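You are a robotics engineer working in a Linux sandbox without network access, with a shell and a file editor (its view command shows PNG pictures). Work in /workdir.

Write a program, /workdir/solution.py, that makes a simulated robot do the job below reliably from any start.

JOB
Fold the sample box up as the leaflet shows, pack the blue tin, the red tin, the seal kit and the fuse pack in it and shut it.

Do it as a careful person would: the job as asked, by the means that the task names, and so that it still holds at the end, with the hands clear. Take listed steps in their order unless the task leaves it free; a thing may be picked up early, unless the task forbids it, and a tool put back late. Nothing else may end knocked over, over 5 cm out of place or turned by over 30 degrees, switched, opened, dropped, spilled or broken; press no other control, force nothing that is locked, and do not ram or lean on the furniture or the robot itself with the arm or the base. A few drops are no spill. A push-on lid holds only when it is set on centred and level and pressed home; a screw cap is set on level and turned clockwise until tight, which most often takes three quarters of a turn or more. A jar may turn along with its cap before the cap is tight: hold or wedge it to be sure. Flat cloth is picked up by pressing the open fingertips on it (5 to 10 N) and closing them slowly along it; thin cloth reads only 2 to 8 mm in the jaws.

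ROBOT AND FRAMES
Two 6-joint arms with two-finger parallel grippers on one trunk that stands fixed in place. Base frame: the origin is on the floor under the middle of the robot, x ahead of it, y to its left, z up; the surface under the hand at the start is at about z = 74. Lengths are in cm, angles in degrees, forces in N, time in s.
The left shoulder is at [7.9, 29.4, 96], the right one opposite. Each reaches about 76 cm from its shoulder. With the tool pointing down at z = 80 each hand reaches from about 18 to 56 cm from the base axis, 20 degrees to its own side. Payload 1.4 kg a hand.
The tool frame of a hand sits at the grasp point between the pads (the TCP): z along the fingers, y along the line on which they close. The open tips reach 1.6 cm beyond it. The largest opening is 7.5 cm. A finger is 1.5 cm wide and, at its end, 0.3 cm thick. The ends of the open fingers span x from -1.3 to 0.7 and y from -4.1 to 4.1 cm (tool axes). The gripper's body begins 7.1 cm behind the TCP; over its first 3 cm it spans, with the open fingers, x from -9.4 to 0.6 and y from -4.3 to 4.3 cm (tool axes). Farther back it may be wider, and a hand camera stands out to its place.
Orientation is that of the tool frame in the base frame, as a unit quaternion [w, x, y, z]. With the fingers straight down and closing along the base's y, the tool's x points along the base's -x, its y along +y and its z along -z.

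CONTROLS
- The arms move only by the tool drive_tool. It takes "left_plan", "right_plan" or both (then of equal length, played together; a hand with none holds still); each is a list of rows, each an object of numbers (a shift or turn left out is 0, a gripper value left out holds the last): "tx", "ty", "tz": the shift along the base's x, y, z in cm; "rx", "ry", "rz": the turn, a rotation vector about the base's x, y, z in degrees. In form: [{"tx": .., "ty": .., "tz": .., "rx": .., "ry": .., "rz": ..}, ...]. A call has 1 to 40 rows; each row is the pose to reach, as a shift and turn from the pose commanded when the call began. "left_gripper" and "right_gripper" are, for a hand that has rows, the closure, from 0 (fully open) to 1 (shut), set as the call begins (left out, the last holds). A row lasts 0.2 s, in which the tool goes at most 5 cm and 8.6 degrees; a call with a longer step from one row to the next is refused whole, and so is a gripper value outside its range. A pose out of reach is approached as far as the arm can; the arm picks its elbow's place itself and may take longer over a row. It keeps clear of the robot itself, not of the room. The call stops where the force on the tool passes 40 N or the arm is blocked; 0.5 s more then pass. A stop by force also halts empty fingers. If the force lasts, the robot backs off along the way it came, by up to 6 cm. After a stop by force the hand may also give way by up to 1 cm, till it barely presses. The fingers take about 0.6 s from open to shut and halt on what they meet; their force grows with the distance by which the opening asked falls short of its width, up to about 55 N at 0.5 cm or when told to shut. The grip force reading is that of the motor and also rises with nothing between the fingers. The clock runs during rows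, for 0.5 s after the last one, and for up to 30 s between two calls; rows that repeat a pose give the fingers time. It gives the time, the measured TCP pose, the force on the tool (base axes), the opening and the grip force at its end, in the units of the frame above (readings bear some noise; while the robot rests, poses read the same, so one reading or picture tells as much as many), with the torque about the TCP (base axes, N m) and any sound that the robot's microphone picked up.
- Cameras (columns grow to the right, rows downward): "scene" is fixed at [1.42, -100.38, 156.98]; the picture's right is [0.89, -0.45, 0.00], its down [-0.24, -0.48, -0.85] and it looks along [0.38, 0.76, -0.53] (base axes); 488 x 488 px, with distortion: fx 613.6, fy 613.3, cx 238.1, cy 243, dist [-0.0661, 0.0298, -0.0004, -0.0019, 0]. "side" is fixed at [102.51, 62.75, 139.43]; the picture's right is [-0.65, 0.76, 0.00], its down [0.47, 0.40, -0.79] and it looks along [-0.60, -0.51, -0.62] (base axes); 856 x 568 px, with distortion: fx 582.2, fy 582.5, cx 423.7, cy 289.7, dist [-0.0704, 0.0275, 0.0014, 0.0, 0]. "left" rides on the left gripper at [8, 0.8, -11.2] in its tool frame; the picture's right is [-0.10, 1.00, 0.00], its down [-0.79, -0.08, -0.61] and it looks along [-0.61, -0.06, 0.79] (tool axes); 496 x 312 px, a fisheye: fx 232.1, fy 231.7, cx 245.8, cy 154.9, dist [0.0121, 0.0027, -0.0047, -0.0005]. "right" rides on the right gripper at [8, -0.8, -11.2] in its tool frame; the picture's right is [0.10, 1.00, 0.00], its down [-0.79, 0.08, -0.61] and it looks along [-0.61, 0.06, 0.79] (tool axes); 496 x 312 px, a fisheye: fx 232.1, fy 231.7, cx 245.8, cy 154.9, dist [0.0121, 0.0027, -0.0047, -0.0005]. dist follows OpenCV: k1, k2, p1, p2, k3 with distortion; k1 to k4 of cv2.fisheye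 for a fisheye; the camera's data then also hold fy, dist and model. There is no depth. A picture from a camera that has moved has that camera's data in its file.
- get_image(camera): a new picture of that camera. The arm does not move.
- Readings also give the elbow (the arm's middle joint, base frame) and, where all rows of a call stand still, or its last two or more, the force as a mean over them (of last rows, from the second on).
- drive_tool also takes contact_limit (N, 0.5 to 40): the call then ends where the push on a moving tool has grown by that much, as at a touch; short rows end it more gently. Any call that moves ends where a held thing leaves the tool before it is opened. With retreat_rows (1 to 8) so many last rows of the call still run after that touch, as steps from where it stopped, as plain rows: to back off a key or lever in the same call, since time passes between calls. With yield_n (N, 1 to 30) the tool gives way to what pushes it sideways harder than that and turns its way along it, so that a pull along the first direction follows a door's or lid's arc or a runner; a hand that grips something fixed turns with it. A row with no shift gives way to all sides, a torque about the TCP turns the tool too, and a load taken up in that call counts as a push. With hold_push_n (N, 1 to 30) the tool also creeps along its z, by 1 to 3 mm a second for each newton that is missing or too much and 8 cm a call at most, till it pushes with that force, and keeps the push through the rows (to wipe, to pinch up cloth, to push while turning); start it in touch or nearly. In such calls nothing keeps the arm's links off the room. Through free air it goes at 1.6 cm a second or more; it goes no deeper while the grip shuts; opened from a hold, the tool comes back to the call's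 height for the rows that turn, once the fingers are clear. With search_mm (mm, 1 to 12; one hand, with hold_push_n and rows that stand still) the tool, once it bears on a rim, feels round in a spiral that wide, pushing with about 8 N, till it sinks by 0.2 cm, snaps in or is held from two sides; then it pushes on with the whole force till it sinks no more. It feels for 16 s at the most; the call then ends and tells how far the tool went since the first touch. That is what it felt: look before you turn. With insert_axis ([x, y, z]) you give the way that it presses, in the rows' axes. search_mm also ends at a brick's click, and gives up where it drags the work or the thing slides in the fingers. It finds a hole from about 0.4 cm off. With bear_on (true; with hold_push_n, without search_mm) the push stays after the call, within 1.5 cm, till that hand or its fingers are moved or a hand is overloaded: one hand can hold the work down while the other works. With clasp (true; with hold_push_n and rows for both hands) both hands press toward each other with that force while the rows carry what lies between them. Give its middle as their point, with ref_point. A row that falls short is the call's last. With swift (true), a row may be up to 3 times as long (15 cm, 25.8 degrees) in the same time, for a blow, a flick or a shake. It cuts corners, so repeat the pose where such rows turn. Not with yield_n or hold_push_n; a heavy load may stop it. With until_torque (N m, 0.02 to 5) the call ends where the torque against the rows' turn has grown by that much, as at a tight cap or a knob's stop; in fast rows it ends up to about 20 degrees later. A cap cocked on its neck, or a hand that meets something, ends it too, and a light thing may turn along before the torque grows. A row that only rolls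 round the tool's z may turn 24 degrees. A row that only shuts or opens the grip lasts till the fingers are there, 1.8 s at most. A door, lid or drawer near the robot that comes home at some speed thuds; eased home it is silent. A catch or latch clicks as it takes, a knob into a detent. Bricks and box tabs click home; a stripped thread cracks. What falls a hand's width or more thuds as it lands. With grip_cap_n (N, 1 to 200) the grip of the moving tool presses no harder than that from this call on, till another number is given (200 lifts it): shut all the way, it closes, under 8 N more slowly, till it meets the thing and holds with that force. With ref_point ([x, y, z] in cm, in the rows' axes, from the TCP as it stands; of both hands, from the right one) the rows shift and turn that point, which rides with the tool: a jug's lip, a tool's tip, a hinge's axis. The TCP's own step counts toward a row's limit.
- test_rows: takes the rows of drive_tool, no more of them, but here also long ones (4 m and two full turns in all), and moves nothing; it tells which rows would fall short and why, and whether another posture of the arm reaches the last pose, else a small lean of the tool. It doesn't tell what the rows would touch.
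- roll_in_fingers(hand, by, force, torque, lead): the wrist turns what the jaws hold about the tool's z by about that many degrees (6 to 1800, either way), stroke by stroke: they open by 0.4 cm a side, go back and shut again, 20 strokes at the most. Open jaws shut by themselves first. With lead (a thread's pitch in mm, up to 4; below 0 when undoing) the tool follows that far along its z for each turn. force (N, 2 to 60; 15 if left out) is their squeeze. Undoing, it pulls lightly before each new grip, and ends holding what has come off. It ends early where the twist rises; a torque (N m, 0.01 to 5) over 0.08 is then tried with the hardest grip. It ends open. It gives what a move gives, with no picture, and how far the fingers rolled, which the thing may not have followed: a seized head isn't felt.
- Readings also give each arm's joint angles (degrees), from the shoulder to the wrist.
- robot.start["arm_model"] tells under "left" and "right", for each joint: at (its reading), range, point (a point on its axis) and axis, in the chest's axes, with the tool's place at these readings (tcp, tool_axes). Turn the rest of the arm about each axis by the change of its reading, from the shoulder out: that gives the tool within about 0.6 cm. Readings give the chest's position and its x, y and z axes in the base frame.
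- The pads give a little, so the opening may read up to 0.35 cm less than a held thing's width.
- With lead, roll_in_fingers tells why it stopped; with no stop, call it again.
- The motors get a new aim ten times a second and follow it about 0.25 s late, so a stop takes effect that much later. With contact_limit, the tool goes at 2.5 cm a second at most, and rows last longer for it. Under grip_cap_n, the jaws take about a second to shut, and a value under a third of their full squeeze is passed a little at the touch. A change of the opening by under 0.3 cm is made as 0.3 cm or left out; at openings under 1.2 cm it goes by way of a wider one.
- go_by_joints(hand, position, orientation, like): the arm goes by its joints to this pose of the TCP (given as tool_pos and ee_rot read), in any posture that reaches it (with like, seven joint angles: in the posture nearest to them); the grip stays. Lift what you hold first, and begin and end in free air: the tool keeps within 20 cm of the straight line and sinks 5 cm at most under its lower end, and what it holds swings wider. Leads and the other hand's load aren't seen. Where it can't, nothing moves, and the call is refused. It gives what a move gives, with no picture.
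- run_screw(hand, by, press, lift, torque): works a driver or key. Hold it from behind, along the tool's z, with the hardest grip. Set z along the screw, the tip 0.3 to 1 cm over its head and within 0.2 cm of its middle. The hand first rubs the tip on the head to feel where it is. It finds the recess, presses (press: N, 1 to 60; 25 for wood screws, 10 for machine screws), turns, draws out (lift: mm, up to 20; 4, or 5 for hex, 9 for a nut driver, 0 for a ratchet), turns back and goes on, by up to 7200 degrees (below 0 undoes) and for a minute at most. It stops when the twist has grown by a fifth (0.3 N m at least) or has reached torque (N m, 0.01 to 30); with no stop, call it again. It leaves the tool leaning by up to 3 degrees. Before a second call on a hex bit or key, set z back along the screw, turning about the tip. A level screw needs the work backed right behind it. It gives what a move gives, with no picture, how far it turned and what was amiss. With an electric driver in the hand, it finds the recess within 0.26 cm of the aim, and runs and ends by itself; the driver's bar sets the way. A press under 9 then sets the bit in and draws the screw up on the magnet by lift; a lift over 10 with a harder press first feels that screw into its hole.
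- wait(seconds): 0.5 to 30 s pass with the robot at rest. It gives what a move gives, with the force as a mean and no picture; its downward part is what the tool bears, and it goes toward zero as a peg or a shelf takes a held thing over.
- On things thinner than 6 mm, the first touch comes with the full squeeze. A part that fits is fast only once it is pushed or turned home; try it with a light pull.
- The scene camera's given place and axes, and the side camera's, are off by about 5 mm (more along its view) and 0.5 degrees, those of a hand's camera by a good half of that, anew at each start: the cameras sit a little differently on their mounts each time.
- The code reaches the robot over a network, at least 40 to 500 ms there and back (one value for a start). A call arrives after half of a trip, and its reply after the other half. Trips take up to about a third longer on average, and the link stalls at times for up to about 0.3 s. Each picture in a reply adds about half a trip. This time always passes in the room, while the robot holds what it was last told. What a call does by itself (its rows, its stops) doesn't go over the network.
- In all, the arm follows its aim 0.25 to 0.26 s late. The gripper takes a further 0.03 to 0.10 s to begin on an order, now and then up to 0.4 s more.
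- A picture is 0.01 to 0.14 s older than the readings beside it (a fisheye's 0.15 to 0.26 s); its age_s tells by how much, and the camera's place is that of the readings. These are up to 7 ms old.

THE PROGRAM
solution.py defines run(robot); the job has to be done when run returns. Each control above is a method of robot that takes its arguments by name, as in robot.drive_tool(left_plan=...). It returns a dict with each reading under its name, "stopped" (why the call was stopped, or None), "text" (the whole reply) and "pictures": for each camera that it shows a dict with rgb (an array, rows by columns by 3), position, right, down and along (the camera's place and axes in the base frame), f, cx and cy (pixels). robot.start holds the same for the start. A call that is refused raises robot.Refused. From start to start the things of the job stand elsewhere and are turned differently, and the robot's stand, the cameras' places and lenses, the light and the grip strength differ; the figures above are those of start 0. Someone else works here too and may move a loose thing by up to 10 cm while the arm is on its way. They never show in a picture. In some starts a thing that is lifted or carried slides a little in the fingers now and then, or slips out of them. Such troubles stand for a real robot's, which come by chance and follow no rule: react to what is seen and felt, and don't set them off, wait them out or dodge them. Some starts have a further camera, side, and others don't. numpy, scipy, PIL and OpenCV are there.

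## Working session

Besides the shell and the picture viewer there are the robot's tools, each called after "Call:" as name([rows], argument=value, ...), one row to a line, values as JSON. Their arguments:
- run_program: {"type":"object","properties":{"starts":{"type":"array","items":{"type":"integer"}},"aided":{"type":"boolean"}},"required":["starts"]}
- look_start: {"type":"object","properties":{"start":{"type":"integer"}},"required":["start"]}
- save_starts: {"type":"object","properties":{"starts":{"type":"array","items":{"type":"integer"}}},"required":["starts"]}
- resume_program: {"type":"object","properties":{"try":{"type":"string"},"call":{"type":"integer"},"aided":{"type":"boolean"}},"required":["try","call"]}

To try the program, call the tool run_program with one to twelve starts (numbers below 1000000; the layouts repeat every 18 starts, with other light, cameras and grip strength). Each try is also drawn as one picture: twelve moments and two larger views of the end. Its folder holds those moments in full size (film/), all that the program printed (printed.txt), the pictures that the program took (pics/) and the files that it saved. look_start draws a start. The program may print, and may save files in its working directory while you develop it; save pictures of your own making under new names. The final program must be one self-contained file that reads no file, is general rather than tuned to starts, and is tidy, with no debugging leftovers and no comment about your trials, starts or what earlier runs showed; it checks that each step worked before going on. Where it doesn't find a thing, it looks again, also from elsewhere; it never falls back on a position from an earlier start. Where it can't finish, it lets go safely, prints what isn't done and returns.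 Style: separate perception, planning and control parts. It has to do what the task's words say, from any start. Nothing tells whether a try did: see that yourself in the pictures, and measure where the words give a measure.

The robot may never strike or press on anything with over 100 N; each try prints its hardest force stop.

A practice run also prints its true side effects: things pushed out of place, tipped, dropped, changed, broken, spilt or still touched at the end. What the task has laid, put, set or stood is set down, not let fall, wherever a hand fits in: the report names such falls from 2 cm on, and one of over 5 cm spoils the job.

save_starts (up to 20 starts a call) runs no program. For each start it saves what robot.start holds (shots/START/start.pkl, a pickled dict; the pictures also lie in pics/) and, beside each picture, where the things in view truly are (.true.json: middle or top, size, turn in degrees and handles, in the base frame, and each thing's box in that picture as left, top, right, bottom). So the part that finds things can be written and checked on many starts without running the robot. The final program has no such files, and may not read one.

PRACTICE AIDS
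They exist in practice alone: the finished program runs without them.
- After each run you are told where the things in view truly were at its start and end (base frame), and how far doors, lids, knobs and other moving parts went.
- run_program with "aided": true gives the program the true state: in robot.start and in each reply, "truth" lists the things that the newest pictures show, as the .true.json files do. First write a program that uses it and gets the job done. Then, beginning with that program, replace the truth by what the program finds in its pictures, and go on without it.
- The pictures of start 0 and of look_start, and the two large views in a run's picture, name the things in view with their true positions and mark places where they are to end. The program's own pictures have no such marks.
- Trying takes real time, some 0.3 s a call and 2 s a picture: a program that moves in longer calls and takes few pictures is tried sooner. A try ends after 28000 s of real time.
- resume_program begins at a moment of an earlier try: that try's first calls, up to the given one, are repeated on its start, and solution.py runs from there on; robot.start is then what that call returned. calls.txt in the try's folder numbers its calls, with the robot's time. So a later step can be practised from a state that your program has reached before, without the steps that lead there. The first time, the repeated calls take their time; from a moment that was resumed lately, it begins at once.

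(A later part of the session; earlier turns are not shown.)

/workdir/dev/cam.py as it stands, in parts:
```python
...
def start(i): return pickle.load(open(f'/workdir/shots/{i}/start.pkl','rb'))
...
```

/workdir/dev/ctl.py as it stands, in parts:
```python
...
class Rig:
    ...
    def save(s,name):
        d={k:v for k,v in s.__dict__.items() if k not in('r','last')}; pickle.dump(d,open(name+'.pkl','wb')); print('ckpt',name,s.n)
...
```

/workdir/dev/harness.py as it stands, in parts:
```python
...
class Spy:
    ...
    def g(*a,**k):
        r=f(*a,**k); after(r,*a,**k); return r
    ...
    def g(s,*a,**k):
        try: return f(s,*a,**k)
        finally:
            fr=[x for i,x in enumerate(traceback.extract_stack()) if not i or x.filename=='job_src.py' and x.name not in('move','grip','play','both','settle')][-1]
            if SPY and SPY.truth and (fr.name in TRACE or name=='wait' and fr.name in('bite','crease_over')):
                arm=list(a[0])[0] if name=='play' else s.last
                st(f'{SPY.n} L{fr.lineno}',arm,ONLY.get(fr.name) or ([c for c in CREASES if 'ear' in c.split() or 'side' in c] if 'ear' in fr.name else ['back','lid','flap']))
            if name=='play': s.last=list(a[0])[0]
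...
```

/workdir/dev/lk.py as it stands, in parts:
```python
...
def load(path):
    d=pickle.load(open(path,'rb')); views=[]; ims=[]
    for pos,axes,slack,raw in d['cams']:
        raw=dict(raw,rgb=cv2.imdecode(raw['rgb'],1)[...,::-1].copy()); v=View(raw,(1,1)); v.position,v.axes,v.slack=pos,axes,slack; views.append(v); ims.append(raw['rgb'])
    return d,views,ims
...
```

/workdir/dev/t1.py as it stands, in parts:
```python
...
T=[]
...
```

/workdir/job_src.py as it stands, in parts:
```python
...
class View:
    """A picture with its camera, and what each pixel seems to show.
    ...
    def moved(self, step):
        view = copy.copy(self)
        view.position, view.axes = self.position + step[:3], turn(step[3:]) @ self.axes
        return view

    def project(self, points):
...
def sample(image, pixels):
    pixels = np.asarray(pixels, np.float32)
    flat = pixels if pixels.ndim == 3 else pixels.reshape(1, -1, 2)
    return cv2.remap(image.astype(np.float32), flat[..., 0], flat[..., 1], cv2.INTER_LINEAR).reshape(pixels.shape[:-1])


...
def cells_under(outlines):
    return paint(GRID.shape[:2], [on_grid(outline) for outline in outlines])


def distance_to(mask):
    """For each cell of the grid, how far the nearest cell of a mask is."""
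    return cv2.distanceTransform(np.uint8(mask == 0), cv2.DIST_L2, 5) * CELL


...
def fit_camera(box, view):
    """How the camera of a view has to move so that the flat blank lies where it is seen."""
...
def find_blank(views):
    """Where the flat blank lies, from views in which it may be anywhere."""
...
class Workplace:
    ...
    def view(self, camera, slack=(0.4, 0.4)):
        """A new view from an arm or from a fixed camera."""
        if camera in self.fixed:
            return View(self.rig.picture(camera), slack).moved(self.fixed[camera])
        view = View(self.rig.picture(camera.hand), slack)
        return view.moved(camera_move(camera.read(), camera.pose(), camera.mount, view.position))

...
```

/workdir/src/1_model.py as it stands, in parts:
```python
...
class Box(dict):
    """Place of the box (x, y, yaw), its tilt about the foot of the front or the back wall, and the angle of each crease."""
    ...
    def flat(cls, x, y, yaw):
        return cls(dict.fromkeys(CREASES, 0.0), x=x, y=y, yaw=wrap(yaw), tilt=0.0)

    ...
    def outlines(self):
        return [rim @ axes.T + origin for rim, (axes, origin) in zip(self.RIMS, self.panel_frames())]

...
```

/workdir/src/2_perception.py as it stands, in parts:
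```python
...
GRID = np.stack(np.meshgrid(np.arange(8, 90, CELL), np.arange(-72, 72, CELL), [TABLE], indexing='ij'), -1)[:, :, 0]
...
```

```bash
cd /workdir; cat src/2_perception.py
```

```text
# =============================================================================
# Perception
# =============================================================================

class View:
    """A picture with its camera, and what each pixel seems to show.

    slack tells how far the camera's place (cm) and direction (degrees) may be off.
    """

    def __init__(self, picture, slack):
        self.lens = {key: picture[key] for key in ('f', 'fy', 'cx', 'cy', 'dist', 'model')}
        self.position = np.array(picture['position'], float)
        self.axes = np.array([picture[key] for key in ('right', 'down', 'along')], float).T
        self.slack = np.repeat(slack, 3)
        rgb = cv2.GaussianBlur(picture['rgb'].astype(np.float32), (0, 0), 0.7)
        red, green, blue = np.log(rgb + 8).transpose(2, 0, 1)
        warmth, greenness, value = red - blue, green - (red + blue) / 2, rgb.max(2)
        bluish = (abs(warmth + 0.33) < 0.2) & (abs(greenness - 0.02) < 0.06) & (value > 80)
        table = [np.median(a[bluish]) for a in (warmth, greenness, value)] if bluish.sum() > 1500 else (-0.3, 0.02, 170)
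        self.warmth, self.greenness, self.value = warmth - table[0], greenness - table[1], value / table[2]
        shade = np.clip(self.warmth - 0.8, 0, 0.5)
        self.card = (self.value > 0.4 - 0.6 * shade) & (self.warmth > 0.5) & (abs(self.greenness - 0.05 - shade / 4) < 0.11)
        self.table = (self.value > 0.4) & (abs(self.warmth) < 0.2) & (abs(self.greenness) < 0.06)
        bare = self.table | (self.value > 0.15) & (self.warmth < 0.08)
        self.lit = (self.value > 0.4) | self.card | bare
        self.label = (self.value > 1) & (abs(self.warmth - 0.35) < 0.2)
        self.contrast = (rgb[..., 0] - rgb[..., 2]) / table[2]
        self.card_votes = (1.3 * self.card - 0.7 * bare - 0.3 * self.lit).astype(np.float32)[::2, ::2].copy()

    def moved(self, step):
        view = copy.copy(self)
        view.position, view.axes = self.position + step[:3], turn(step[3:]) @ self.axes
        return view

    def project(self, points):
        x, y, z = np.moveaxis((points - self.position) @ self.axes, -1, 0)
        k = self.lens['dist']
        if self.lens['model'] == 'fisheye':
            r = np.hypot(x, y) + 1e-9
            angle = np.arctan2(r, z)
            a2 = np.minimum(angle ** 2, 2.2)
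            scale = angle * (1 + a2 * (k[0] + a2 * (k[1] + a2 * (k[2] + a2 * k[3])))) / r
            a, b = x * scale, y * scale
        else:
            x, y = x / np.maximum(z, 1), y / np.maximum(z, 1)
            r2 = x * x + y * y
            scale = 1 + r2 * (k[0] + r2 * (k[1] + r2 * k[4]))
            a = x * scale + 2 * k[2] * x * y + k[3] * (r2 + 2 * x * x)
            b = y * scale + k[2] * (r2 + 2 * y * y) + 2 * k[3] * x * y
        return np.clip(np.stack([self.lens['f'] * a + self.lens['cx'], self.lens['fy'] * b + self.lens['cy']], -1), -9e3, 9e3)

    def from_above(self, image, height):
        """An image of this view laid over the grid of the table, as if all it shows were at that height."""
        return sample(image, self.project(GRID + Z * height))

    def cover(self, outlines, scale=1):
        """The pixels that these outlines cover."""
        pixels = np.split(self.project(np.vstack(outlines)) / scale, np.cumsum([len(o) for o in outlines])[:-1])
        return paint(self.lit[::scale, ::scale].shape, pixels)

    def colour(self, name):
        """The pixels that have the colour of a thing."""
        warmth, greenness = self.warmth, self.greenness
        return (self.value > 0.3) & {
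            'blue tin': (warmth + 2 * greenness < -0.27) & (warmth < -0.08),
            'red tin': (warmth > 0.5) & (greenness < -0.1),
            'seal kit': (greenness > 0.13) & (warmth < 0.55) & (warmth + greenness > 0.25),
            'fuse pack': (warmth > 0.55) & (greenness > 0.02)}[name]


CELL = 0.5
GRID = np.stack(np.meshgrid(np.arange(8, 90, CELL), np.arange(-72, 72, CELL), [TABLE], indexing='ij'), -1)[:, :, 0]


def on_grid(points):
    """Column and row of places on the grid of the table."""
    return (np.asarray(points)[..., 1::-1] - GRID[0, 0, 1::-1]) / CELL


def sample(image, pixels):
    pixels = np.asarray(pixels, np.float32)
    flat = pixels if pixels.ndim == 3 else pixels.reshape(1, -1, 2)
    return cv2.remap(image.astype(np.float32), flat[..., 0], flat[..., 1], cv2.INTER_LINEAR).reshape(pixels.shape[:-1])


def paint(shape, polygons):
    mask = np.zeros(shape, np.uint8)
    for polygon in polygons:
        cv2.fillPoly(mask, [np.round(polygon * 16).astype(np.int32)], 1, shift=4)
    return mask


def cells_under(outlines):
    return paint(GRID.shape[:2], [on_grid(outline) for outline in outlines])


def distance_to(mask):
    """For each cell of the grid, how far the nearest cell of a mask is."""
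    return cv2.distanceTransform(np.uint8(mask == 0), cv2.DIST_L2, 5) * CELL


def climb(state, score, steps, halvings=3):
    """Pattern search for the state with the best score."""
    best = score(state)
    for level in range(halvings + 1):
        for _ in range(12):
            before = best
            for name, step in steps.items():
                for sign in (1, -1):
                    other = state.but({name: state[name] + sign * step / 2 ** level})
                    value = score(other)
                    if value > best:
                        state, best = other, value
                        break
            if best == before:
                break
    return state, best


# --- the box -----------------------------------------------------------------

Fit = namedtuple('Fit', 'box doubt moves information support')


def doubts(degrees, *creases):
    return dict.fromkeys(creases, degrees)


def overlap(box, views):
    """How well the box covers the card in the views."""
    outlines = box.outlines()
    return sum(cv2.sumElems(view.card_votes * view.cover(outlines, 2))[0] for view in views)


def search_box(box, views, spread):
    """Coarse search for the place and for the angles that are in doubt; spread gives the doubt of each."""
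    def score(other):
        return overlap(other, views) - 3 * sum(((other[name] - box[name]) / spread[name]) ** 2 for name in spread)

    steps = {name: min(doubt, 4 if name in 'xy' else 8) for name, doubt in spread.items()}
    found = climb(box, score, {name: step for name, step in steps.items() if name not in CREASES}, 2)[0]
    for name in 2 * [name for name in CREASES if spread.get(name, 0) > 8]:
        angles = box[name] + np.arange(-2.5 * spread[name], 2.5 * spread[name], 5)
        least = -60 if 'ear' in name.split() else -3
        found = max([found] + [found.but({name: a}) for a in angles if least < a < 130], key=score)
    return climb(found, score, steps, 2)[0]


def _edges():
    points, directions, panels = [], [], []
    for index, panel in enumerate(PANELS.values()):
        p, d = along_outline(panel.outline, 0.7)
        middle = (p + np.roll(p, -1, 0)) / 2
        points, directions, panels = points + [middle], directions + [d], panels + [index] * len(p)
    return np.vstack(points), np.vstack(directions), np.array(panels)


EDGE_POINTS, EDGE_DIRECTIONS, EDGE_PANELS = _edges()
Matches = namedtuple('Matches', 'points panels normals pixels expected')


def place_points(box, points, panels):
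    frames = box.panel_frames()
    axes, origins = np.array([f[0] for f in frames])[panels], np.array([f[1] for f in frames])[panels]
    return np.einsum('nij,nj->ni', axes, points) + origins


def match_outline(box, view, reach):
    """For points on the box's outline in a view, the nearby pixels where the card really ends."""
    def pixels_of(points):
        return view.project(place_points(box, points, EDGE_PANELS))

    middle = pixels_of(EDGE_POINTS)
    normals = unit(pixels_of(EDGE_POINTS + 0.1 * EDGE_DIRECTIONS) - middle)[:, ::-1] * [1, -1]
    covered = view.cover(box.outlines())
    ahead, behind = (sample(covered, middle + normals * side * 2.5) for side in (1, -1))
    normals *= np.where(ahead < behind, 1, -1)[:, None]
    face = np.sign(((pixels_of(EDGE_POINTS + Z * CARD / 2) - middle) * normals).sum(1))
    points = EDGE_POINTS + Z * CARD / 2 * face[:, None]
    pixels = pixels_of(points)
    free = (abs(ahead - behind) > 0.9) & (sample(covered, pixels + 5 * normals) < 0.1)
    keep = free & (sample(view.lit, pixels + 3 * normals) > 0.9) & (sample(view.lit, pixels - 3 * normals) > 0.9)
    points, panels, normals, pixels = points[keep], EDGE_PANELS[keep], normals[keep], pixels[keep]
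    if not keep.any():
        return Matches(points, panels, normals, pixels, 0)
    offsets = np.arange(-reach - 3, reach + 3.1, 0.5)
    line = pixels[:, None] + normals[:, None] * offsets[:, None]
    contrast, card, lit = (sample(image, line) for image in (view.contrast, view.card, view.lit))
    drop = contrast[:, 4:-8] - contrast[:, 8:-4]
    drop *= (card[:, :-12] > 0.5) & (card[:, 12:] < 0.5) & (lit[:, 12:] > 0.9) & (lit[:, 9:-3] > 0.9)
    best = np.clip((drop / (1 + 0.5 * (offsets[6:-6] / reach) ** 2)).argmax(1), 1, drop.shape[1] - 2)
    before, peak, after = (drop[np.arange(len(best)), best + i] for i in (-1, 0, 1))
    good = (peak > 0.08) & (peak >= np.maximum(before, after))
    shift = offsets[6:-6][best] + 0.25 * (before - after) / np.minimum(before - 2 * peak + after, -1e-6)
    return Matches(points[good], panels[good], normals[good], (pixels + normals * shift[:, None])[good], len(good))


def refine_box(box, views, spread, expected=None, reaches=(8, 5, 3, 3)):
    """Fit the box's outline to the views, letting each camera move within its slack."""
    names, count = list(spread), len(spread)
    stiffness = np.concatenate([list(spread.values())] + [view.slack for view in views]) ** -2.0
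    prior = np.r_[[(expected or box)[name] for name in names], np.zeros(6 * len(views))]
    state = np.r_[[box[name] for name in names], np.zeros(6 * len(views))]

    def unpack(state):
        return box.but(zip(names, state)), [v.moved(m) for v, m in zip(views, state[count:].reshape(-1, 6))]

    def misses(state):
        guess, cameras = unpack(state)
        return np.concatenate([((view.project(place_points(guess, m.points, m.panels)) - m.pixels) * m.normals).sum(1)
                               for view, m in zip(cameras, matches)])

    for reach in reaches:
        guess, cameras = unpack(state)
        matches = [match_outline(guess, view, reach) for view in cameras]
        miss = misses(state)
        slope = np.stack([(misses(state + 0.02 * e) - miss) / 0.02 for e in np.eye(len(state))], 1)
        for _ in range(4):
            weight = 0.5 / (1 + (miss * 4 / reach) ** 2)
            information = slope.T @ (slope * weight[:, None])
            step = np.linalg.solve(information + np.diag(stiffness), slope.T @ (weight * miss) + stiffness * (state - prior))
            state, miss = state - step, miss - slope @ step
    doubt = dict(zip(names, np.sqrt(np.diag(np.linalg.inv(information + np.diag(stiffness))))))
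    support = (abs(miss) < 1.5).sum() / max(40, sum(m.expected for m in matches))
    return Fit(unpack(state)[0], doubt, state[count:].reshape(-1, 6), information, support)


def fit_box(box, views, spread):
    """The best fit of the box, tried from several angles of each crease that is in great doubt."""
    fit = refine_box(search_box(box, views, spread), views, spread, box)
    for name in [name for name in CREASES if spread.get(name, 0) > 20]:
        starts = [fit.box.but({name: angle}) for angle in range(0, 121, 20) if 12 < abs(angle - fit.box[name]) < 2 * spread[name]]
        fits = [refine_box(start, views, spread, box) for start in starts]
        fit = max([fit] + fits, key=lambda other: other.support + 0.01 * (other is fit))
    return fit


def fit_camera(box, view):
    """How the camera of a view has to move so that the flat blank lies where it is seen."""
    seen, _ = climb(box, lambda other: overlap(other, [view]), {'x': 2, 'y': 2, 'yaw': 3}, 2)
    spin = vec(0, 0, box['yaw'] - seen['yaw'])
    shift = box.world(NONE) + turn(spin) @ (view.position - seen.world(NONE)) - view.position
    loose = view.moved(np.r_[shift, spin])
    loose.slack = np.repeat((2.0, 6.0), 3)
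    fit = refine_box(box, [loose], {}, reaches=(20, 14, 9, 6, 4, 3, 3))
    total = turn_of(turn(fit.moves[0, 3:]) @ turn(spin))
    return fit._replace(moves=np.r_[shift + fit.moves[0, :3], total])


FINGER_EDGES = [((0.5, 4.1, 1.12), (0, 1, 0.2)), ((0.5, 4.185, 0.72), (0, 1, 0.2)), ((0.5, 4.295, 0.12), (0, 1, 0.2)),
                ((0.5, 4.4, -0.48), (0, 1, 0.2)), ((0.5, 4.53, -1), (0, 1, 0.25)), ((0.05, 3.8, 1.43), (0, -1, 0.25)),
                ((-0.67, 3.8, 1.19), (0, -1, 0.2)), ((-1.17, 3.8, 0.69), (0, -1, 0.15))] + 3 * [((0.5, 3.94, 1.58), (0, 0, 1))]


def fit_mount(view, position, axes):
    """How far a hand's camera sits from its given place (tool axes), from the outline of the open fingers."""
    edges = np.array([np.array(edge) * [1, side, 1] for side in (1, -1) for edge in FINGER_EDGES]) @ axes.T
    points = edges[:, 0] + position
    brightness = np.clip(view.value, 0.28, 0.72)
    pixels = view.project(points)
    normals = unit(view.project(points + 0.05 * edges[:, 1]) - pixels)
    slopes = np.stack([(view.project(points - 0.01 * axis) - pixels) / 0.01 for axis in axes.T], -1)
    shifts = np.mgrid[-0.9:0.91:0.06, -0.9:0.91:0.06, -0.9:0.91:0.06].reshape(3, -1).T
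    moved = pixels + np.einsum('pik,gk->gpi', slopes, shifts)
    shift = shifts[(sample(brightness, moved + 1.2 * normals) - sample(brightness, moved - 1.2 * normals)).sum(1).argmax()]
    offsets = np.arange(-3, 3.1, 0.25)
    for _ in range(3):
        line = view.project(points - axes @ shift)[:, None] + normals[:, None] * offsets[:, None]
        rise = np.clip(np.diff(sample(brightness, line)), 0, None) ** 2
        misses = rise @ (offsets[1:] - 0.125) / (rise.sum(1) + 1e-9)
        shift = shift + np.linalg.lstsq(np.einsum('pi,pik->pk', normals, slopes), misses, rcond=None)[0]
    return shift


def find_blank(views):
    """Where the flat blank lies, from views in which it may be anywhere."""
    votes = sum(view.from_above(1.0 * view.card - view.table - 0.3 * (view.lit & ~view.card), CARD) for view in views)
    votes = np.clip(votes, -1, 1)
    best = None
    for yaw in range(0, 360, 4):
        shape = paint((161, 161), [o[:, 1::-1] / CELL + 80 for o in Box.flat(0, 0, yaw).outlines()])
        rim = cv2.dilate(shape, np.ones((7, 7))) - shape
        score = cv2.filter2D(votes, -1, shape.astype(np.float32) - rim, borderType=cv2.BORDER_CONSTANT)
        cell = np.unravel_index(score.argmax(), score.shape)
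        if best is None or score[cell] > best[0]:
            best = score[cell], Box.flat(*GRID[cell][:2], yaw)
    spread = {'x': 3, 'y': 3, 'yaw': 6}
    middle = best[1].world(V * 7.8)
    about = Box.flat(*(2 * middle - best[1].world(NONE))[:2], best[1]['yaw'] + 180)
    return max((refine_box(box, views, spread, reaches=(20, 14, 9, 6, 4, 3)) for box in (best[1], about)),
               key=lambda fit: fit.support)


# --- the things and the table ------------------------------------------------

def thing_votes(view, name, box):
    """For each pixel, how much it speaks for a thing on the table and how much against."""
    beside_box = cv2.dilate(view.cover(box.outlines()), np.ones((5, 5))) == 0
    own = view.colour(name) & (beside_box | (name != 'fuse pack'))
    return own, np.where(own, 1, 0.5 * view.label - view.table).astype(np.float32)


def packed_votes(view, name):
    """The same for a thing in the tray, where the fuse pack stands out by its label and its bright rim."""
    own = view.colour(name)
    if name == 'fuse pack':
        coloured = np.any([view.colour(other) for other in THINGS if other != name], 0)
        own = (own & (view.warmth > 0.95) & (view.greenness > 0.12) & (view.value > 1)) | view.label
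        own &= cv2.blur(np.float32(coloured), (25, 25)) < 0.1
    return own, np.where(own, 1, 0.5 * view.label - 0.4 * view.card - view.table).astype(np.float32)


def disc(inner, outer):
    r = np.hypot(*np.mgrid[-14:15, -14:15]) * CELL
    kernel = ((r >= inner) & (r < outer)).astype(np.float32)
    return kernel / kernel.sum()


def spot_thing(name, views, box, near=None):
    """The likeliest place of a thing on the table, or None: a patch of its colour with table around it."""
    scores = []
    for view in views:
        own, votes = thing_votes(view, name, box)
        colour, body = (cv2.filter2D(view.from_above(a, 1.3), -1, disc(0, 2.7)) for a in (own, votes))
        table, more = (cv2.filter2D(view.from_above(a, 0.5), -1, disc(5, 7)) for a in (view.table, own))
        alone = np.clip(table * 2, 0, 1) * np.clip(1.3 - 8 * more, 0, 1)
        scores.append(np.clip(colour * 4, 0, 1) * np.clip(body, 0, 1) * alone + 0.5 * np.minimum(body + 0.5, 0))
    score = np.sum(scores, 0) * (abs(GRID[..., 1]) < 64)
    if near is not None:
        score *= norm(GRID[..., :2] - near.foot[:2]) < 14
    cell = np.unravel_index(score.argmax(), score.shape)
    return Thing(name=name, x=GRID[cell][0], y=GRID[cell][1], z=TABLE, yaw=0.0) if score[cell] > 0.25 else None


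def fit_thing(thing, views, votes):
    """Fit a thing's outline to votes in the views."""
    def tally(other):
        total = 0
        for view, image in zip(views, votes):
            hull = cv2.convexHull(view.project(other.corners()).astype(np.float32))[:, 0]
            corner, size = hull.min(0) - 1, np.minimum(np.ptp(hull, axis=0) + 2, 200)
            fine = np.moveaxis(np.mgrid[:size[1]:0.5, :size[0]:0.5][::-1], 0, -1)
            inside = paint(fine.shape[:2], [(hull - corner) * 2]) > 0
            total += sample(image, fine + corner)[inside].sum()
        return total

    steps = {'x': 0.8, 'y': 0.8} if thing.kind.round else {'x': 0.8, 'y': 0.8, 'yaw': 12}
    starts = [thing] if thing.kind.round else [thing.but(yaw=thing['yaw'] + a) for a in (0, 45, 90, 135)]
    return max((climb(start, tally, steps) for start in starts), key=lambda found: found[1])[0]


def find_thing(name, views, box, near=None):
    thing = spot_thing(name, views, box, near)
    if thing is None:
        return None
    return fit_thing(thing, views, [thing_votes(view, name, box)[1] for view in views])


def find_packed(name, view, box):
    """A thing that lies in the tray, or None."""
    own, votes = packed_votes(view, name)
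    score = cv2.filter2D(view.from_above(own, CARD + THING_HEIGHT), -1, disc(0, 2.2))
    score *= abs(box.local(GRID)[..., :2]).max(-1) < 8
    cell = np.unravel_index(score.argmax(), score.shape)
    if score[cell] < 0.3:
        return None
    return fit_thing(Thing(name=name, x=GRID[cell][0], y=GRID[cell][1], z=TABLE + CARD, yaw=0.0), [view], [votes])


def find_table(views, box, things):
    """The cells of the grid that are table top, with or without the box and the things on them."""
    bare = np.max([view.from_above(view.table, 0) for view in views], 0) > 0.5
    taken = cells_under(box.outlines())
    top = bare | (distance_to(taken) < 1.5)
    for thing in things:
        top |= norm(GRID[..., :2] - thing.foot[:2]) < thing.radius + 2
    top = cv2.morphologyEx(np.uint8(top), cv2.MORPH_CLOSE, np.ones((3, 3)))
    top = cv2.morphologyEx(top, cv2.MORPH_OPEN, np.ones((5, 5)))
    parts = cv2.connectedComponents(top)[1]
    top = parts == parts[tuple(np.int32(on_grid(box.world(NONE))[::-1]))]
    share = (bare & top).sum(1) / np.maximum(1, (distance_to(taken) > 1.5)[:, abs(GRID[0, :, 1]) < 45].sum(1))
    edge = GRID[np.argmax(share > 0.3), 0, 0]
    return top & (GRID[..., 0] >= edge), edge


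def find_furniture(top):
    """Points that stand for whatever takes up the far part of the table."""
    depth = distance_to(top)
    taken = ((GRID[..., 0] > 54) & (depth > 0.9))[::3, ::3]
    cells, depth = GRID[::3, ::3][taken], depth[::3, ::3][taken]
    return np.vstack([cells[(depth > height / 12) & (depth < height / 12 + 5)] + Z * height for height in range(0, 32, 2)])
```

```bash
cd /workdir; ls runs/110_start3/pics | grep png | head -24 | tr '\n' ' '; cat > dev/pic.py <<'E'
import sys; sys.path.insert(0,'/workdir/dev')
from harness import *
import json
from PIL import Image
def pic(run,name):
    p=json.load(open(f'/workdir/runs/{run}/pics/{name}.json')); p['rgb']=np.array(Image.open(f'/workdir/runs/{run}/pics/{name}.png').convert('RGB')); return p
def draw(p,view,box):
    im=p['rgb'].copy()
    for o in box.outlines(): cv2.polylines(im,[np.int32(view.project(o)*16)],True,(0,255,0),1,cv2.LINE_AA,4)
    return im
E
cat > /tmp/d4.py <<'E'
import sys; sys.path.insert(0,'/workdir/dev')
from pic import *
R='110_start3'
names=sorted(f[:-4] for f in os.listdir(f'/workdir/runs/{R}/pics') if f.endswith('png'))[4:18]
vs=[View(pic(R,n),(.6,.5) if 's' in n[4] else (1,3)) for n in names[:4]]
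f=find_blank(vs); print({k:f.box[k] for k in('x','y','yaw')},f.support)
ims=[]
for n in names[4:]:
    p=pic(R,n); v=View(p,(1,3)); g=fit_camera(f.box,v); print(n,round(g.support,2),g.moves)
    if 'left' in n or len(ims)<1: ims.append(draw(p,v.moved(g.moves),f.box))
Image.fromarray(np.vstack([np.hstack(ims[:3]),np.hstack(ims[3:6])])).save('/tmp/w/a.png')
E
python3 /tmp/d4.py
```

```text
000_left.png 000_right.png 000_scene.png 000_side.png 008_scene.png 009_side.png 010_right.png 011_left.png 016_right.png 020_right.png 023_right.png 027_right.png 031_right.png 040_left.png 044_left.png 047_left.png 051_left.png 055_left.png 060_scene.png 061_side.png 062_right.png 063_left.png 068_right.png 072_right.png {'x': np.float64(31.273404336134757), 'y': np.float64(0.32733211575859067), 'yaw': np.float64(-8.838781006088862)} 0.6338582677165354
016_right 0.92 [ 0.  -0.1 -0.5 -1.6 -0.6  0.2]
020_right 0.91 [ 0.2 -0.3 -0.2 -1.8 -0.4  0.4]
023_right 0.84 [-0.  -0.1 -0.6 -1.5 -0.4  0.3]
027_right 0.9 [ 0.  -0.2 -0.5 -1.6 -0.5  0.2]
031_right 0.8 [ 0.  -0.  -0.7 -1.3 -0.6  0.6]
040_left 0.0 [ 25.  -23.2   0.    0.    0.   -7.5]
044_left 0.0 [ -0.7 -18.7   0.    0.    0.  -11.2]
047_left 0.0 [ 27.9  -7.4   0.    0.    0.  -21. ]
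051_left 0.0 [ 20.7 -15.6   0.    0.    0.    9. ]
055_left 0.0 [ 3.3 -3.1  0.   0.   0.   8.2]
```

View /tmp/w/a.png

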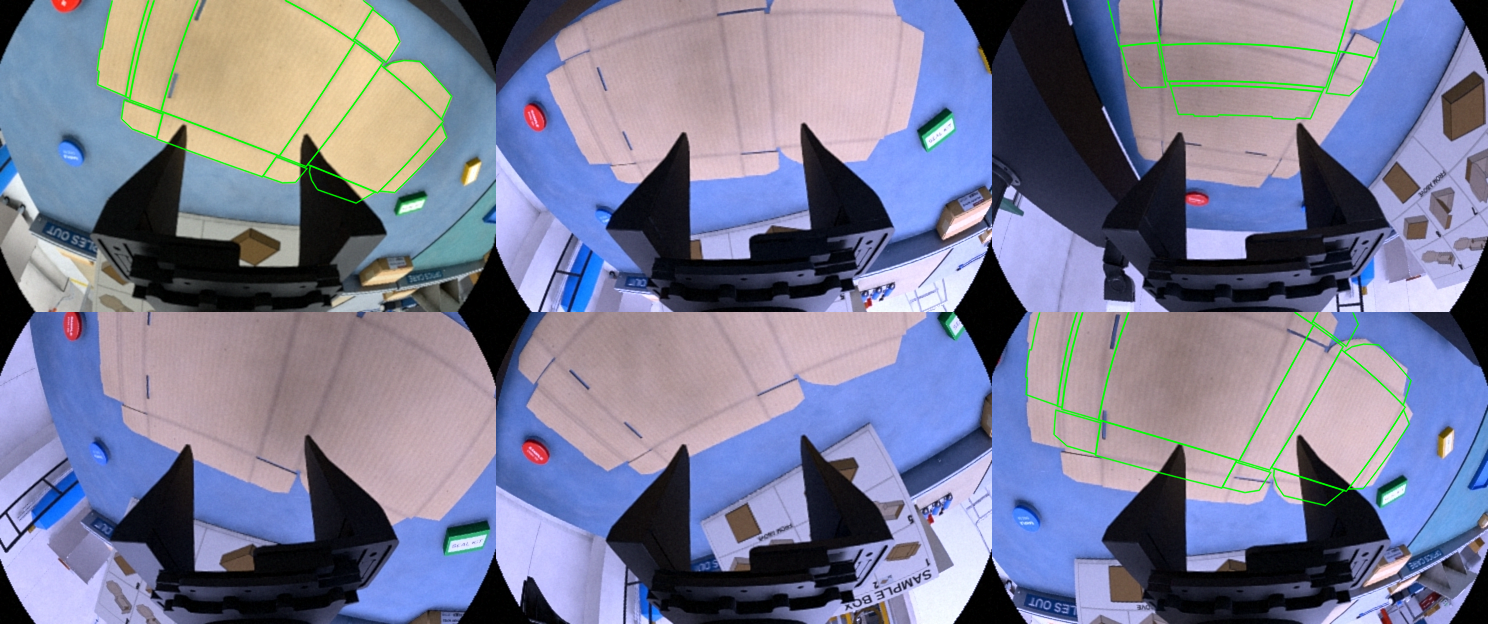

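```bash
cd /workdir; ls shots | wc -l; ls shots | tr '\n' ' '; cat dev/t1.py; cat > /tmp/d5.py <<'E'
import sys; sys.path.insert(0,'/workdir/dev')
from pic import *
rows=[]
for d in sorted(os.listdir('/workdir/shots'),key=int):
    s=pickle.load(open(f'/workdir/shots/{d}/start.pkl','rb'))
    tr={}
    for f in glob.glob(f'/workdir/shots/{d}/pics/*.true.json'):
        j=json.load(open(f)); 
        for t in (j if isinstance(j,list) else j['things']): tr[t['name']]=t
    b=Box.flat(*tr['sample box']['centre'][:2],tr['sample box']['yaw'])
    far=distance_to(cells_under(b.outlines()))
    reg=(far>3)&(GRID[...,0]>28)&(GRID[...,0]<48)&(abs(GRID[...,1])<50)
    ins=distance_to(cells_under(b.outlines())==0)>3
    for c,p in s['pictures'].items():
        v=View(p,(1,1)); rgb=cv2.GaussianBlur(p['rgb'].astype(np.float32),(0,0),.7); r,g,bl=np.log(rgb+8).transpose(2,0,1)
        W,G,Vv=r-bl,g-(r+bl)/2,rgb.max(2)
        def med(m):
            px=v.project(GRID[m]); val=sample(Vv,px); ok=val>70
            return [np.median(sample(a,px)[ok]) if ok.sum()>30 else np.nan for a in (W,G,Vv)]
        t=med(reg); k=med(ins); est=[np.median(W-v.warmth),np.median(G-v.greenness),np.median(Vv[Vv>5]/v.value[Vv>5])]
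        rows.append((int(d),c,*t,*k,*est))
for c in('scene','side','left','right'):
    a=np.array([r[2:] for r in rows if r[1]==c]); np.set_printoptions(precision=2)
    print(c,len(a),'table',np.nanpercentile(a[:,:3],[0,50,100],axis=0).T.round(2).tolist(),'card-table',np.nanpercentile(np.c_[a[:,3:5]-a[:,:2],a[:,5]/a[:,2]],[0,50,100],axis=0).T.round(2).tolist())
for r in rows:
    if abs(r[2]-r[8])>.08 or abs(r[3]-r[9])>.035: print(r[:2],np.round(r[2:],2))
E
python3 /tmp/d5.py
```

```text
18
0 1 10 11 12 13 14 15 16 17 2 3 4 5 6 7 8 9 import sys,time,pickle,json; sys.path.insert(0,'/workdir/dev')
from cam import truth,start
exec(open('/workdir/src/1_model.py').read()+open('/workdir/src/2_perception.py').read())
np.set_printoptions(precision=2,suppress=True,linewidth=200)
T=[]
for i in range(18):
    s=start(i); t=truth(i); t0=time.time()
    vs={k:View(p,(1.,3.) if k in('left','right') else (.6,.5)) for k,p in s['pictures'].items()}
    if len(sys.argv)>1: vs.pop('side')
    views=list(vs.values()); f=find_blank(views); b=f.box; tb=t['sample box']; t1=time.time()
    views=[v.moved(m) for v,m in zip(views,f.moves)]
    out=[]; th=[]
    for n in THINGS:
        x=find_thing(n,views,b)
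        if x is None: out.append('none'); continue
        th.append(x); out.append('%.1f/%d'%(norm(x.foot[:2]-t[n]['centre'][:2]),0 if x.kind.round else (x['yaw']-t[n]['yaw']+90)%180-90))
    top,edge=find_table(views,b,th); T.append(np.pad(top*200,2,constant_values=90).astype(np.uint8))
    print(i,vec(b['x']-tb['centre'][0],b['y']-tb['centre'][1],wrap(b['yaw']-tb['yaw'])),round(f.support,2),[round(fit_camera(b,v).support,2) for v in vs.values()],out,edge,'%.1f %.1f'%(t1-t0,time.time()-t1))
cv2.imwrite('/tmp/w/a.png',np.vstack([np.hstack(T[i:i+6]) for i in range(0,18,6)])[::2,::2])
scene 18 table [[-0.44, -0.29, 0.0], [-0.01, 0.02, 0.03], [148.67, 174.47, 198.76]] card-table [[0.45, 0.72, 0.83], [0.02, 0.03, 0.05], [1.04, 1.37, 1.51]]
side 18 table [[-0.42, -0.26, 0.07], [0.0, 0.01, 0.04], [143.76, 165.76, 208.33]] card-table [[0.39, 0.72, 0.83], [0.03, 0.04, 0.05], [1.11, 1.38, 1.5]]
left 18 table [[-0.64, -0.3, -0.16], [-0.13, 0.01, 0.04], [126.8, 175.47, 249.92]] card-table [[0.56, 0.72, 0.82], [0.02, 0.03, 0.05], [0.94, 1.3, 1.5]]
right 18 table [[-0.47, -0.34, -0.13], [-0.01, 0.01, 0.03], [131.16, 170.81, 220.8]] card-table [[0.61, 0.75, 0.8], [0.02, 0.04, 0.07], [1.11, 1.33, 1.53]]
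(3, 'left') [ -0.64  -0.13 236.59   0.08  -0.09 223.03  -0.3    0.02 170.  ]
(5, 'side') [  0.07   0.01 176.49   0.46   0.04 252.76  -0.17   0.01 180.71]
(17, 'scene') [  0.    -0.01 188.03   0.45   0.04 194.8   -0.28  -0.01 151.82]
```

Call:
save_starts(starts=[100,101,102,103,104,105,106,107,108,109,110,111,112,113,114,115,116,117,118,119])

```text
shots/100: start.pkl, pics/000_scene.true.json, pics/000_right.true.json, pics/000_left.true.json, pics/000_side.true.json
shots/101: start.pkl, pics/000_scene.true.json, pics/000_right.true.json, pics/000_left.true.json, pics/000_side.true.json
shots/102: start.pkl, pics/000_scene.true.json, pics/000_right.true.json, pics/000_left.true.json, pics/000_side.true.json
shots/103: start.pkl, pics/000_scene.true.json, pics/000_right.true.json, pics/000_left.true.json, pics/000_side.true.json
shots/104: start.pkl, pics/000_scene.true.json, pics/000_right.true.json, pics/000_left.true.json, pics/000_side.true.json
shots/105: start.pkl, pics/000_scene.true.json, pics/000_right.true.json, pics/000_left.true.json, pics/000_side.true.json
shots/106: start.pkl, pics/000_scene.true.json, pics/000_right.true.json, pics/000_left.true.json, pics/000_side.true.json
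shots/107: start.pkl, pics/000_scene.true.json, pics/000_right.true.json, pics/000_left.true.json, pics/000_side.true.json
shots/108: start.pkl, pics/000_scene.true.json, pics/000_right.true.json, pics/000_left.true.json, pics/000_side.true.json
shots/109: start.pkl, pics/000_scene.true.json, pics/000_right.true.json, pics/000_left.true.json, pics/000_side.true.json
shots/110: start.pkl, pics/000_scene.true.json, pics/000_right.true.json, pics/000_left.true.json, pics/000_side.true.json
shots/111: start.pkl, pics/000_scene.true.json, pics/000_right.true.json, pics/000_left.true.json, pics/000_side.true.json
shots/112: start.pkl, pics/000_scene.true.json, pics/000_right.true.json, pics/000_left.true.json, pics/000_side.true.json
shots/113: start.pkl, pics/000_scene.true.json, pics/000_right.true.json, pics/000_left.true.json, pics/000_side.true.json
shots/114: start.pkl, pics/000_scene.true.json, pics/000_right.true.json, pics/000_left.true.json, pics/000_side.true.json
shots/115: start.pkl, pics/000_scene.true.json, pics/000_right.true.json, pics/000_left.true.json, pics/000_side.true.json
shots/116: start.pkl, pics/000_scene.true.json, pics/000_right.true.json, pics/000_left.true.json, pics/000_side.true.json
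shots/117: start.pkl, pics/000_scene.true.json, pics/000_right.true.json, pics/000_left.true.json, pics/000_side.true.json
shots/118: start.pkl, pics/000_scene.true.json, pics/000_right.true.json, pics/000_left.true.json, pics/000_side.true.json
shots/119: start.pkl, pics/000_scene.true.json, pics/000_right.true.json, pics/000_left.true.json, pics/000_side.true.json
```

Call:
save_starts(starts=[120,121,122,123,124,125,126,127,128,129,130,131,132,133,134,135,136,137,138,139])

```text
shots/120: start.pkl, pics/000_scene.true.json, pics/000_right.true.json, pics/000_left.true.json, pics/000_side.true.json
shots/121: start.pkl, pics/000_scene.true.json, pics/000_right.true.json, pics/000_left.true.json, pics/000_side.true.json
shots/122: start.pkl, pics/000_scene.true.json, pics/000_right.true.json, pics/000_left.true.json, pics/000_side.true.json
shots/123: start.pkl, pics/000_scene.true.json, pics/000_right.true.json, pics/000_left.true.json, pics/000_side.true.json
shots/124: start.pkl, pics/000_scene.true.json, pics/000_right.true.json, pics/000_left.true.json, pics/000_side.true.json
shots/125: start.pkl, pics/000_scene.true.json, pics/000_right.true.json, pics/000_left.true.json, pics/000_side.true.json
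shots/126: start.pkl, pics/000_scene.true.json, pics/000_right.true.json, pics/000_left.true.json, pics/000_side.true.json
shots/127: start.pkl, pics/000_scene.true.json, pics/000_right.true.json, pics/000_left.true.json, pics/000_side.true.json
shots/128: start.pkl, pics/000_scene.true.json, pics/000_right.true.json, pics/000_left.true.json, pics/000_side.true.json
shots/129: start.pkl, pics/000_scene.true.json, pics/000_right.true.json, pics/000_left.true.json, pics/000_side.true.json
shots/130: start.pkl, pics/000_scene.true.json, pics/000_right.true.json, pics/000_left.true.json, pics/000_side.true.json
shots/131: start.pkl, pics/000_scene.true.json, pics/000_right.true.json, pics/000_left.true.json, pics/000_side.true.json
shots/132: start.pkl, pics/000_scene.true.json, pics/000_right.true.json, pics/000_left.true.json, pics/000_side.true.json
shots/133: start.pkl, pics/000_scene.true.json, pics/000_right.true.json, pics/000_left.true.json, pics/000_side.true.json
shots/134: start.pkl, pics/000_scene.true.json, pics/000_right.true.json, pics/000_left.true.json, pics/000_side.true.json
shots/135: start.pkl, pics/000_scene.true.json, pics/000_right.true.json, pics/000_left.true.json, pics/000_side.true.json
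shots/136: start.pkl, pics/000_scene.true.json, pics/000_right.true.json, pics/000_left.true.json, pics/000_side.true.json
shots/137: start.pkl, pics/000_scene.true.json, pics/000_right.true.json, pics/000_left.true.json, pics/000_side.true.json
shots/138: start.pkl, pics/000_scene.true.json, pics/000_right.true.json, pics/000_left.true.json, pics/000_side.true.json
shots/139: start.pkl, pics/000_scene.true.json, pics/000_right.true.json, pics/000_left.true.json, pics/000_side.true.json
```

Call:
save_starts(starts=[140,141,142,143,144,145,146,147,148,149,150,151,152,153,154,155,156,157,158,159])

```text
shots/140: start.pkl, pics/000_scene.true.json, pics/000_right.true.json, pics/000_left.true.json, pics/000_side.true.json
shots/141: start.pkl, pics/000_scene.true.json, pics/000_right.true.json, pics/000_left.true.json, pics/000_side.true.json
shots/142: start.pkl, pics/000_scene.true.json, pics/000_right.true.json, pics/000_left.true.json, pics/000_side.true.json
shots/143: start.pkl, pics/000_scene.true.json, pics/000_right.true.json, pics/000_left.true.json, pics/000_side.true.json
shots/144: start.pkl, pics/000_scene.true.json, pics/000_right.true.json, pics/000_left.true.json, pics/000_side.true.json
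shots/145: start.pkl, pics/000_scene.true.json, pics/000_right.true.json, pics/000_left.true.json, pics/000_side.true.json
shots/146: start.pkl, pics/000_scene.true.json, pics/000_right.true.json, pics/000_left.true.json, pics/000_side.true.json
shots/147: start.pkl, pics/000_scene.true.json, pics/000_right.true.json, pics/000_left.true.json, pics/000_side.true.json
shots/148: start.pkl, pics/000_scene.true.json, pics/000_right.true.json, pics/000_left.true.json, pics/000_side.true.json
shots/149: start.pkl, pics/000_scene.true.json, pics/000_right.true.json, pics/000_left.true.json, pics/000_side.true.json
shots/150: start.pkl, pics/000_scene.true.json, pics/000_right.true.json, pics/000_left.true.json, pics/000_side.true.json
shots/151: start.pkl, pics/000_scene.true.json, pics/000_right.true.json, pics/000_left.true.json, pics/000_side.true.json
shots/152: start.pkl, pics/000_scene.true.json, pics/000_right.true.json, pics/000_left.true.json, pics/000_side.true.json
shots/153: start.pkl, pics/000_scene.true.json, pics/000_right.true.json, pics/000_left.true.json, pics/000_side.true.json
shots/154: start.pkl, pics/000_scene.true.json, pics/000_right.true.json, pics/000_left.true.json, pics/000_side.true.json
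shots/155: start.pkl, pics/000_scene.true.json, pics/000_right.true.json, pics/000_left.true.json, pics/000_side.true.json
shots/156: start.pkl, pics/000_scene.true.json, pics/000_right.true.json, pics/000_left.true.json, pics/000_side.true.json
shots/157: start.pkl, pics/000_scene.true.json, pics/000_right.true.json, pics/000_left.true.json, pics/000_side.true.json
shots/158: start.pkl, pics/000_scene.true.json, pics/000_right.true.json, pics/000_left.true.json, pics/000_side.true.json
shots/159: start.pkl, pics/000_scene.true.json, pics/000_right.true.json, pics/000_left.true.json, pics/000_side.true.json
```

```bash
cd /workdir; python3 /tmp/d5.py; cat > /tmp/d6.py <<'E'
import sys; sys.path.insert(0,'/workdir/dev')
from pic import *
for R,c in (('110_start3','left'),('110_start1','left'),('110_start1','right')):
  out=[]
  for n in sorted(f[:-4] for f in os.listdir(f'/workdir/runs/{R}/pics') if f.endswith(c+'.png'))[::(1 if '3' in R else 5)][:14]:
    rgb=cv2.GaussianBlur(pic(R,n)['rgb'].astype(np.float32),(0,0),.7); r,g,bl=np.log(rgb+8).transpose(2,0,1); W,G,Vv=r-bl,g-(r+bl)/2,rgb.max(2)
    m=(abs(W+(.62 if '3' in R else .33))<.17)&(Vv>80); out.append('%.2f/%.2f/%d'%(np.median(W[m]),np.median(G[m]),np.median(Vv[m])))
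  print(R,c,*out)
E
python3 /tmp/d6.py
```

```text
scene 78 table [[-0.46, -0.3, 0.0], [-0.02, 0.01, 0.04], [126.77, 169.14, 211.04]] card-table [[0.45, 0.72, 0.83], [0.02, 0.04, 0.05], [1.04, 1.37, 1.6]]
side 78 table [[-0.52, -0.3, 0.22], [-0.05, 0.01, 0.04], [128.73, 164.93, 239.76]] card-table [[0.39, 0.73, 0.83], [0.02, 0.04, 0.09], [1.0, 1.35, 1.65]]
left 78 table [[-0.64, -0.31, -0.13], [-0.13, 0.01, 0.05], [115.65, 178.41, 249.92]] card-table [[0.52, 0.72, 0.82], [0.02, 0.04, 0.12], [0.93, 1.3, 1.55]]
right 78 table [[-0.48, -0.3, -0.13], [-0.01, 0.01, 0.04], [123.72, 168.33, 236.85]] card-table [[0.61, 0.73, 0.8], [0.02, 0.04, 0.07], [1.05, 1.33, 1.7]]
(3, 'left') [ -0.64  -0.13 236.59   0.08  -0.09 223.03  -0.3    0.02 170.  ]
(5, 'side') [  0.07   0.01 176.49   0.46   0.04 252.76  -0.17   0.01 180.71]
(17, 'scene') [  0.    -0.01 188.03   0.45   0.04 194.8   -0.28  -0.01 151.82]
(110, 'left') [ -0.43  -0.1  227.9    0.23  -0.08 211.57  -0.45   0.03 233.66]
(110, 'side') [  0.05   0.01 194.81   0.52   0.06 230.59  -0.19   0.02 154.14]
(111, 'side') [ -0.06  -0.01 152.85   0.7    0.04 252.84  -0.16   0.01 107.23]
(117, 'side') [  0.09   0.   231.5    0.56   0.05 231.72  -0.15   0.01 165.22]
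(124, 'side') [ -0.47  -0.01 190.41   0.26   0.03 191.96  -0.16  -0.02 214.52]
(140, 'side') [  0.22  -0.05 158.63   0.85   0.04 254.29  -0.3    0.02 170.  ]
(156, 'right') [ -0.48   0.02 232.99   0.21   0.05 254.38  -0.38   0.01 216.17]
(156, 'side') [ -0.52   0.02 174.65   0.25   0.05 220.35  -0.17   0.01 204.44]
110_start3 left -0.65/-0.12/236 -0.65/-0.13/229 -0.67/-0.12/234 -0.68/-0.13/212 -0.68/-0.13/208 -0.67/-0.13/224 -0.69/-0.13/227 -0.66/-0.13/224 -0.67/-0.13/226 -0.68/-0.13/224 -0.67/-0.12/228 -0.67/-0.13/218 -0.69/-0.13/214 -0.65/-0.13/231
110_start1 left -0.26/0.01/240 -0.26/0.01/192 -0.26/0.01/202 -0.27/0.01/176 -0.27/0.01/204 -0.27/0.01/165 -0.27/0.01/194 -0.25/0.01/210 -0.26/0.01/198 -0.26/0.01/184 -0.25/0.01/208
110_start1 right -0.26/0.01/207 -0.27/0.01/201 -0.27/0.01/201 -0.34/0.02/158 -0.23/0.01/191 -0.27/0.01/192 -0.29/0.01/178 -0.25/0.01/183 -0.27/0.01/188 -0.24/0.01/155 -0.27/0.01/162 -0.25/0.01/193
```

```bash
cd /workdir; python3 - <<'E'
from PIL import Image
import numpy as np
ims=[Image.open(f'shots/{s}/pics/000_{c}.png').convert('RGB').resize((480,320)) for s,c in ((5,'side'),(17,'scene'),(110,'side'),(117,'side'),(140,'side'),(124,'side'))]
Image.fromarray(np.vstack([np.hstack(ims[:3]),np.hstack(ims[3:])])).save('/tmp/w/a.png')
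E
```

```text
(no output)
```

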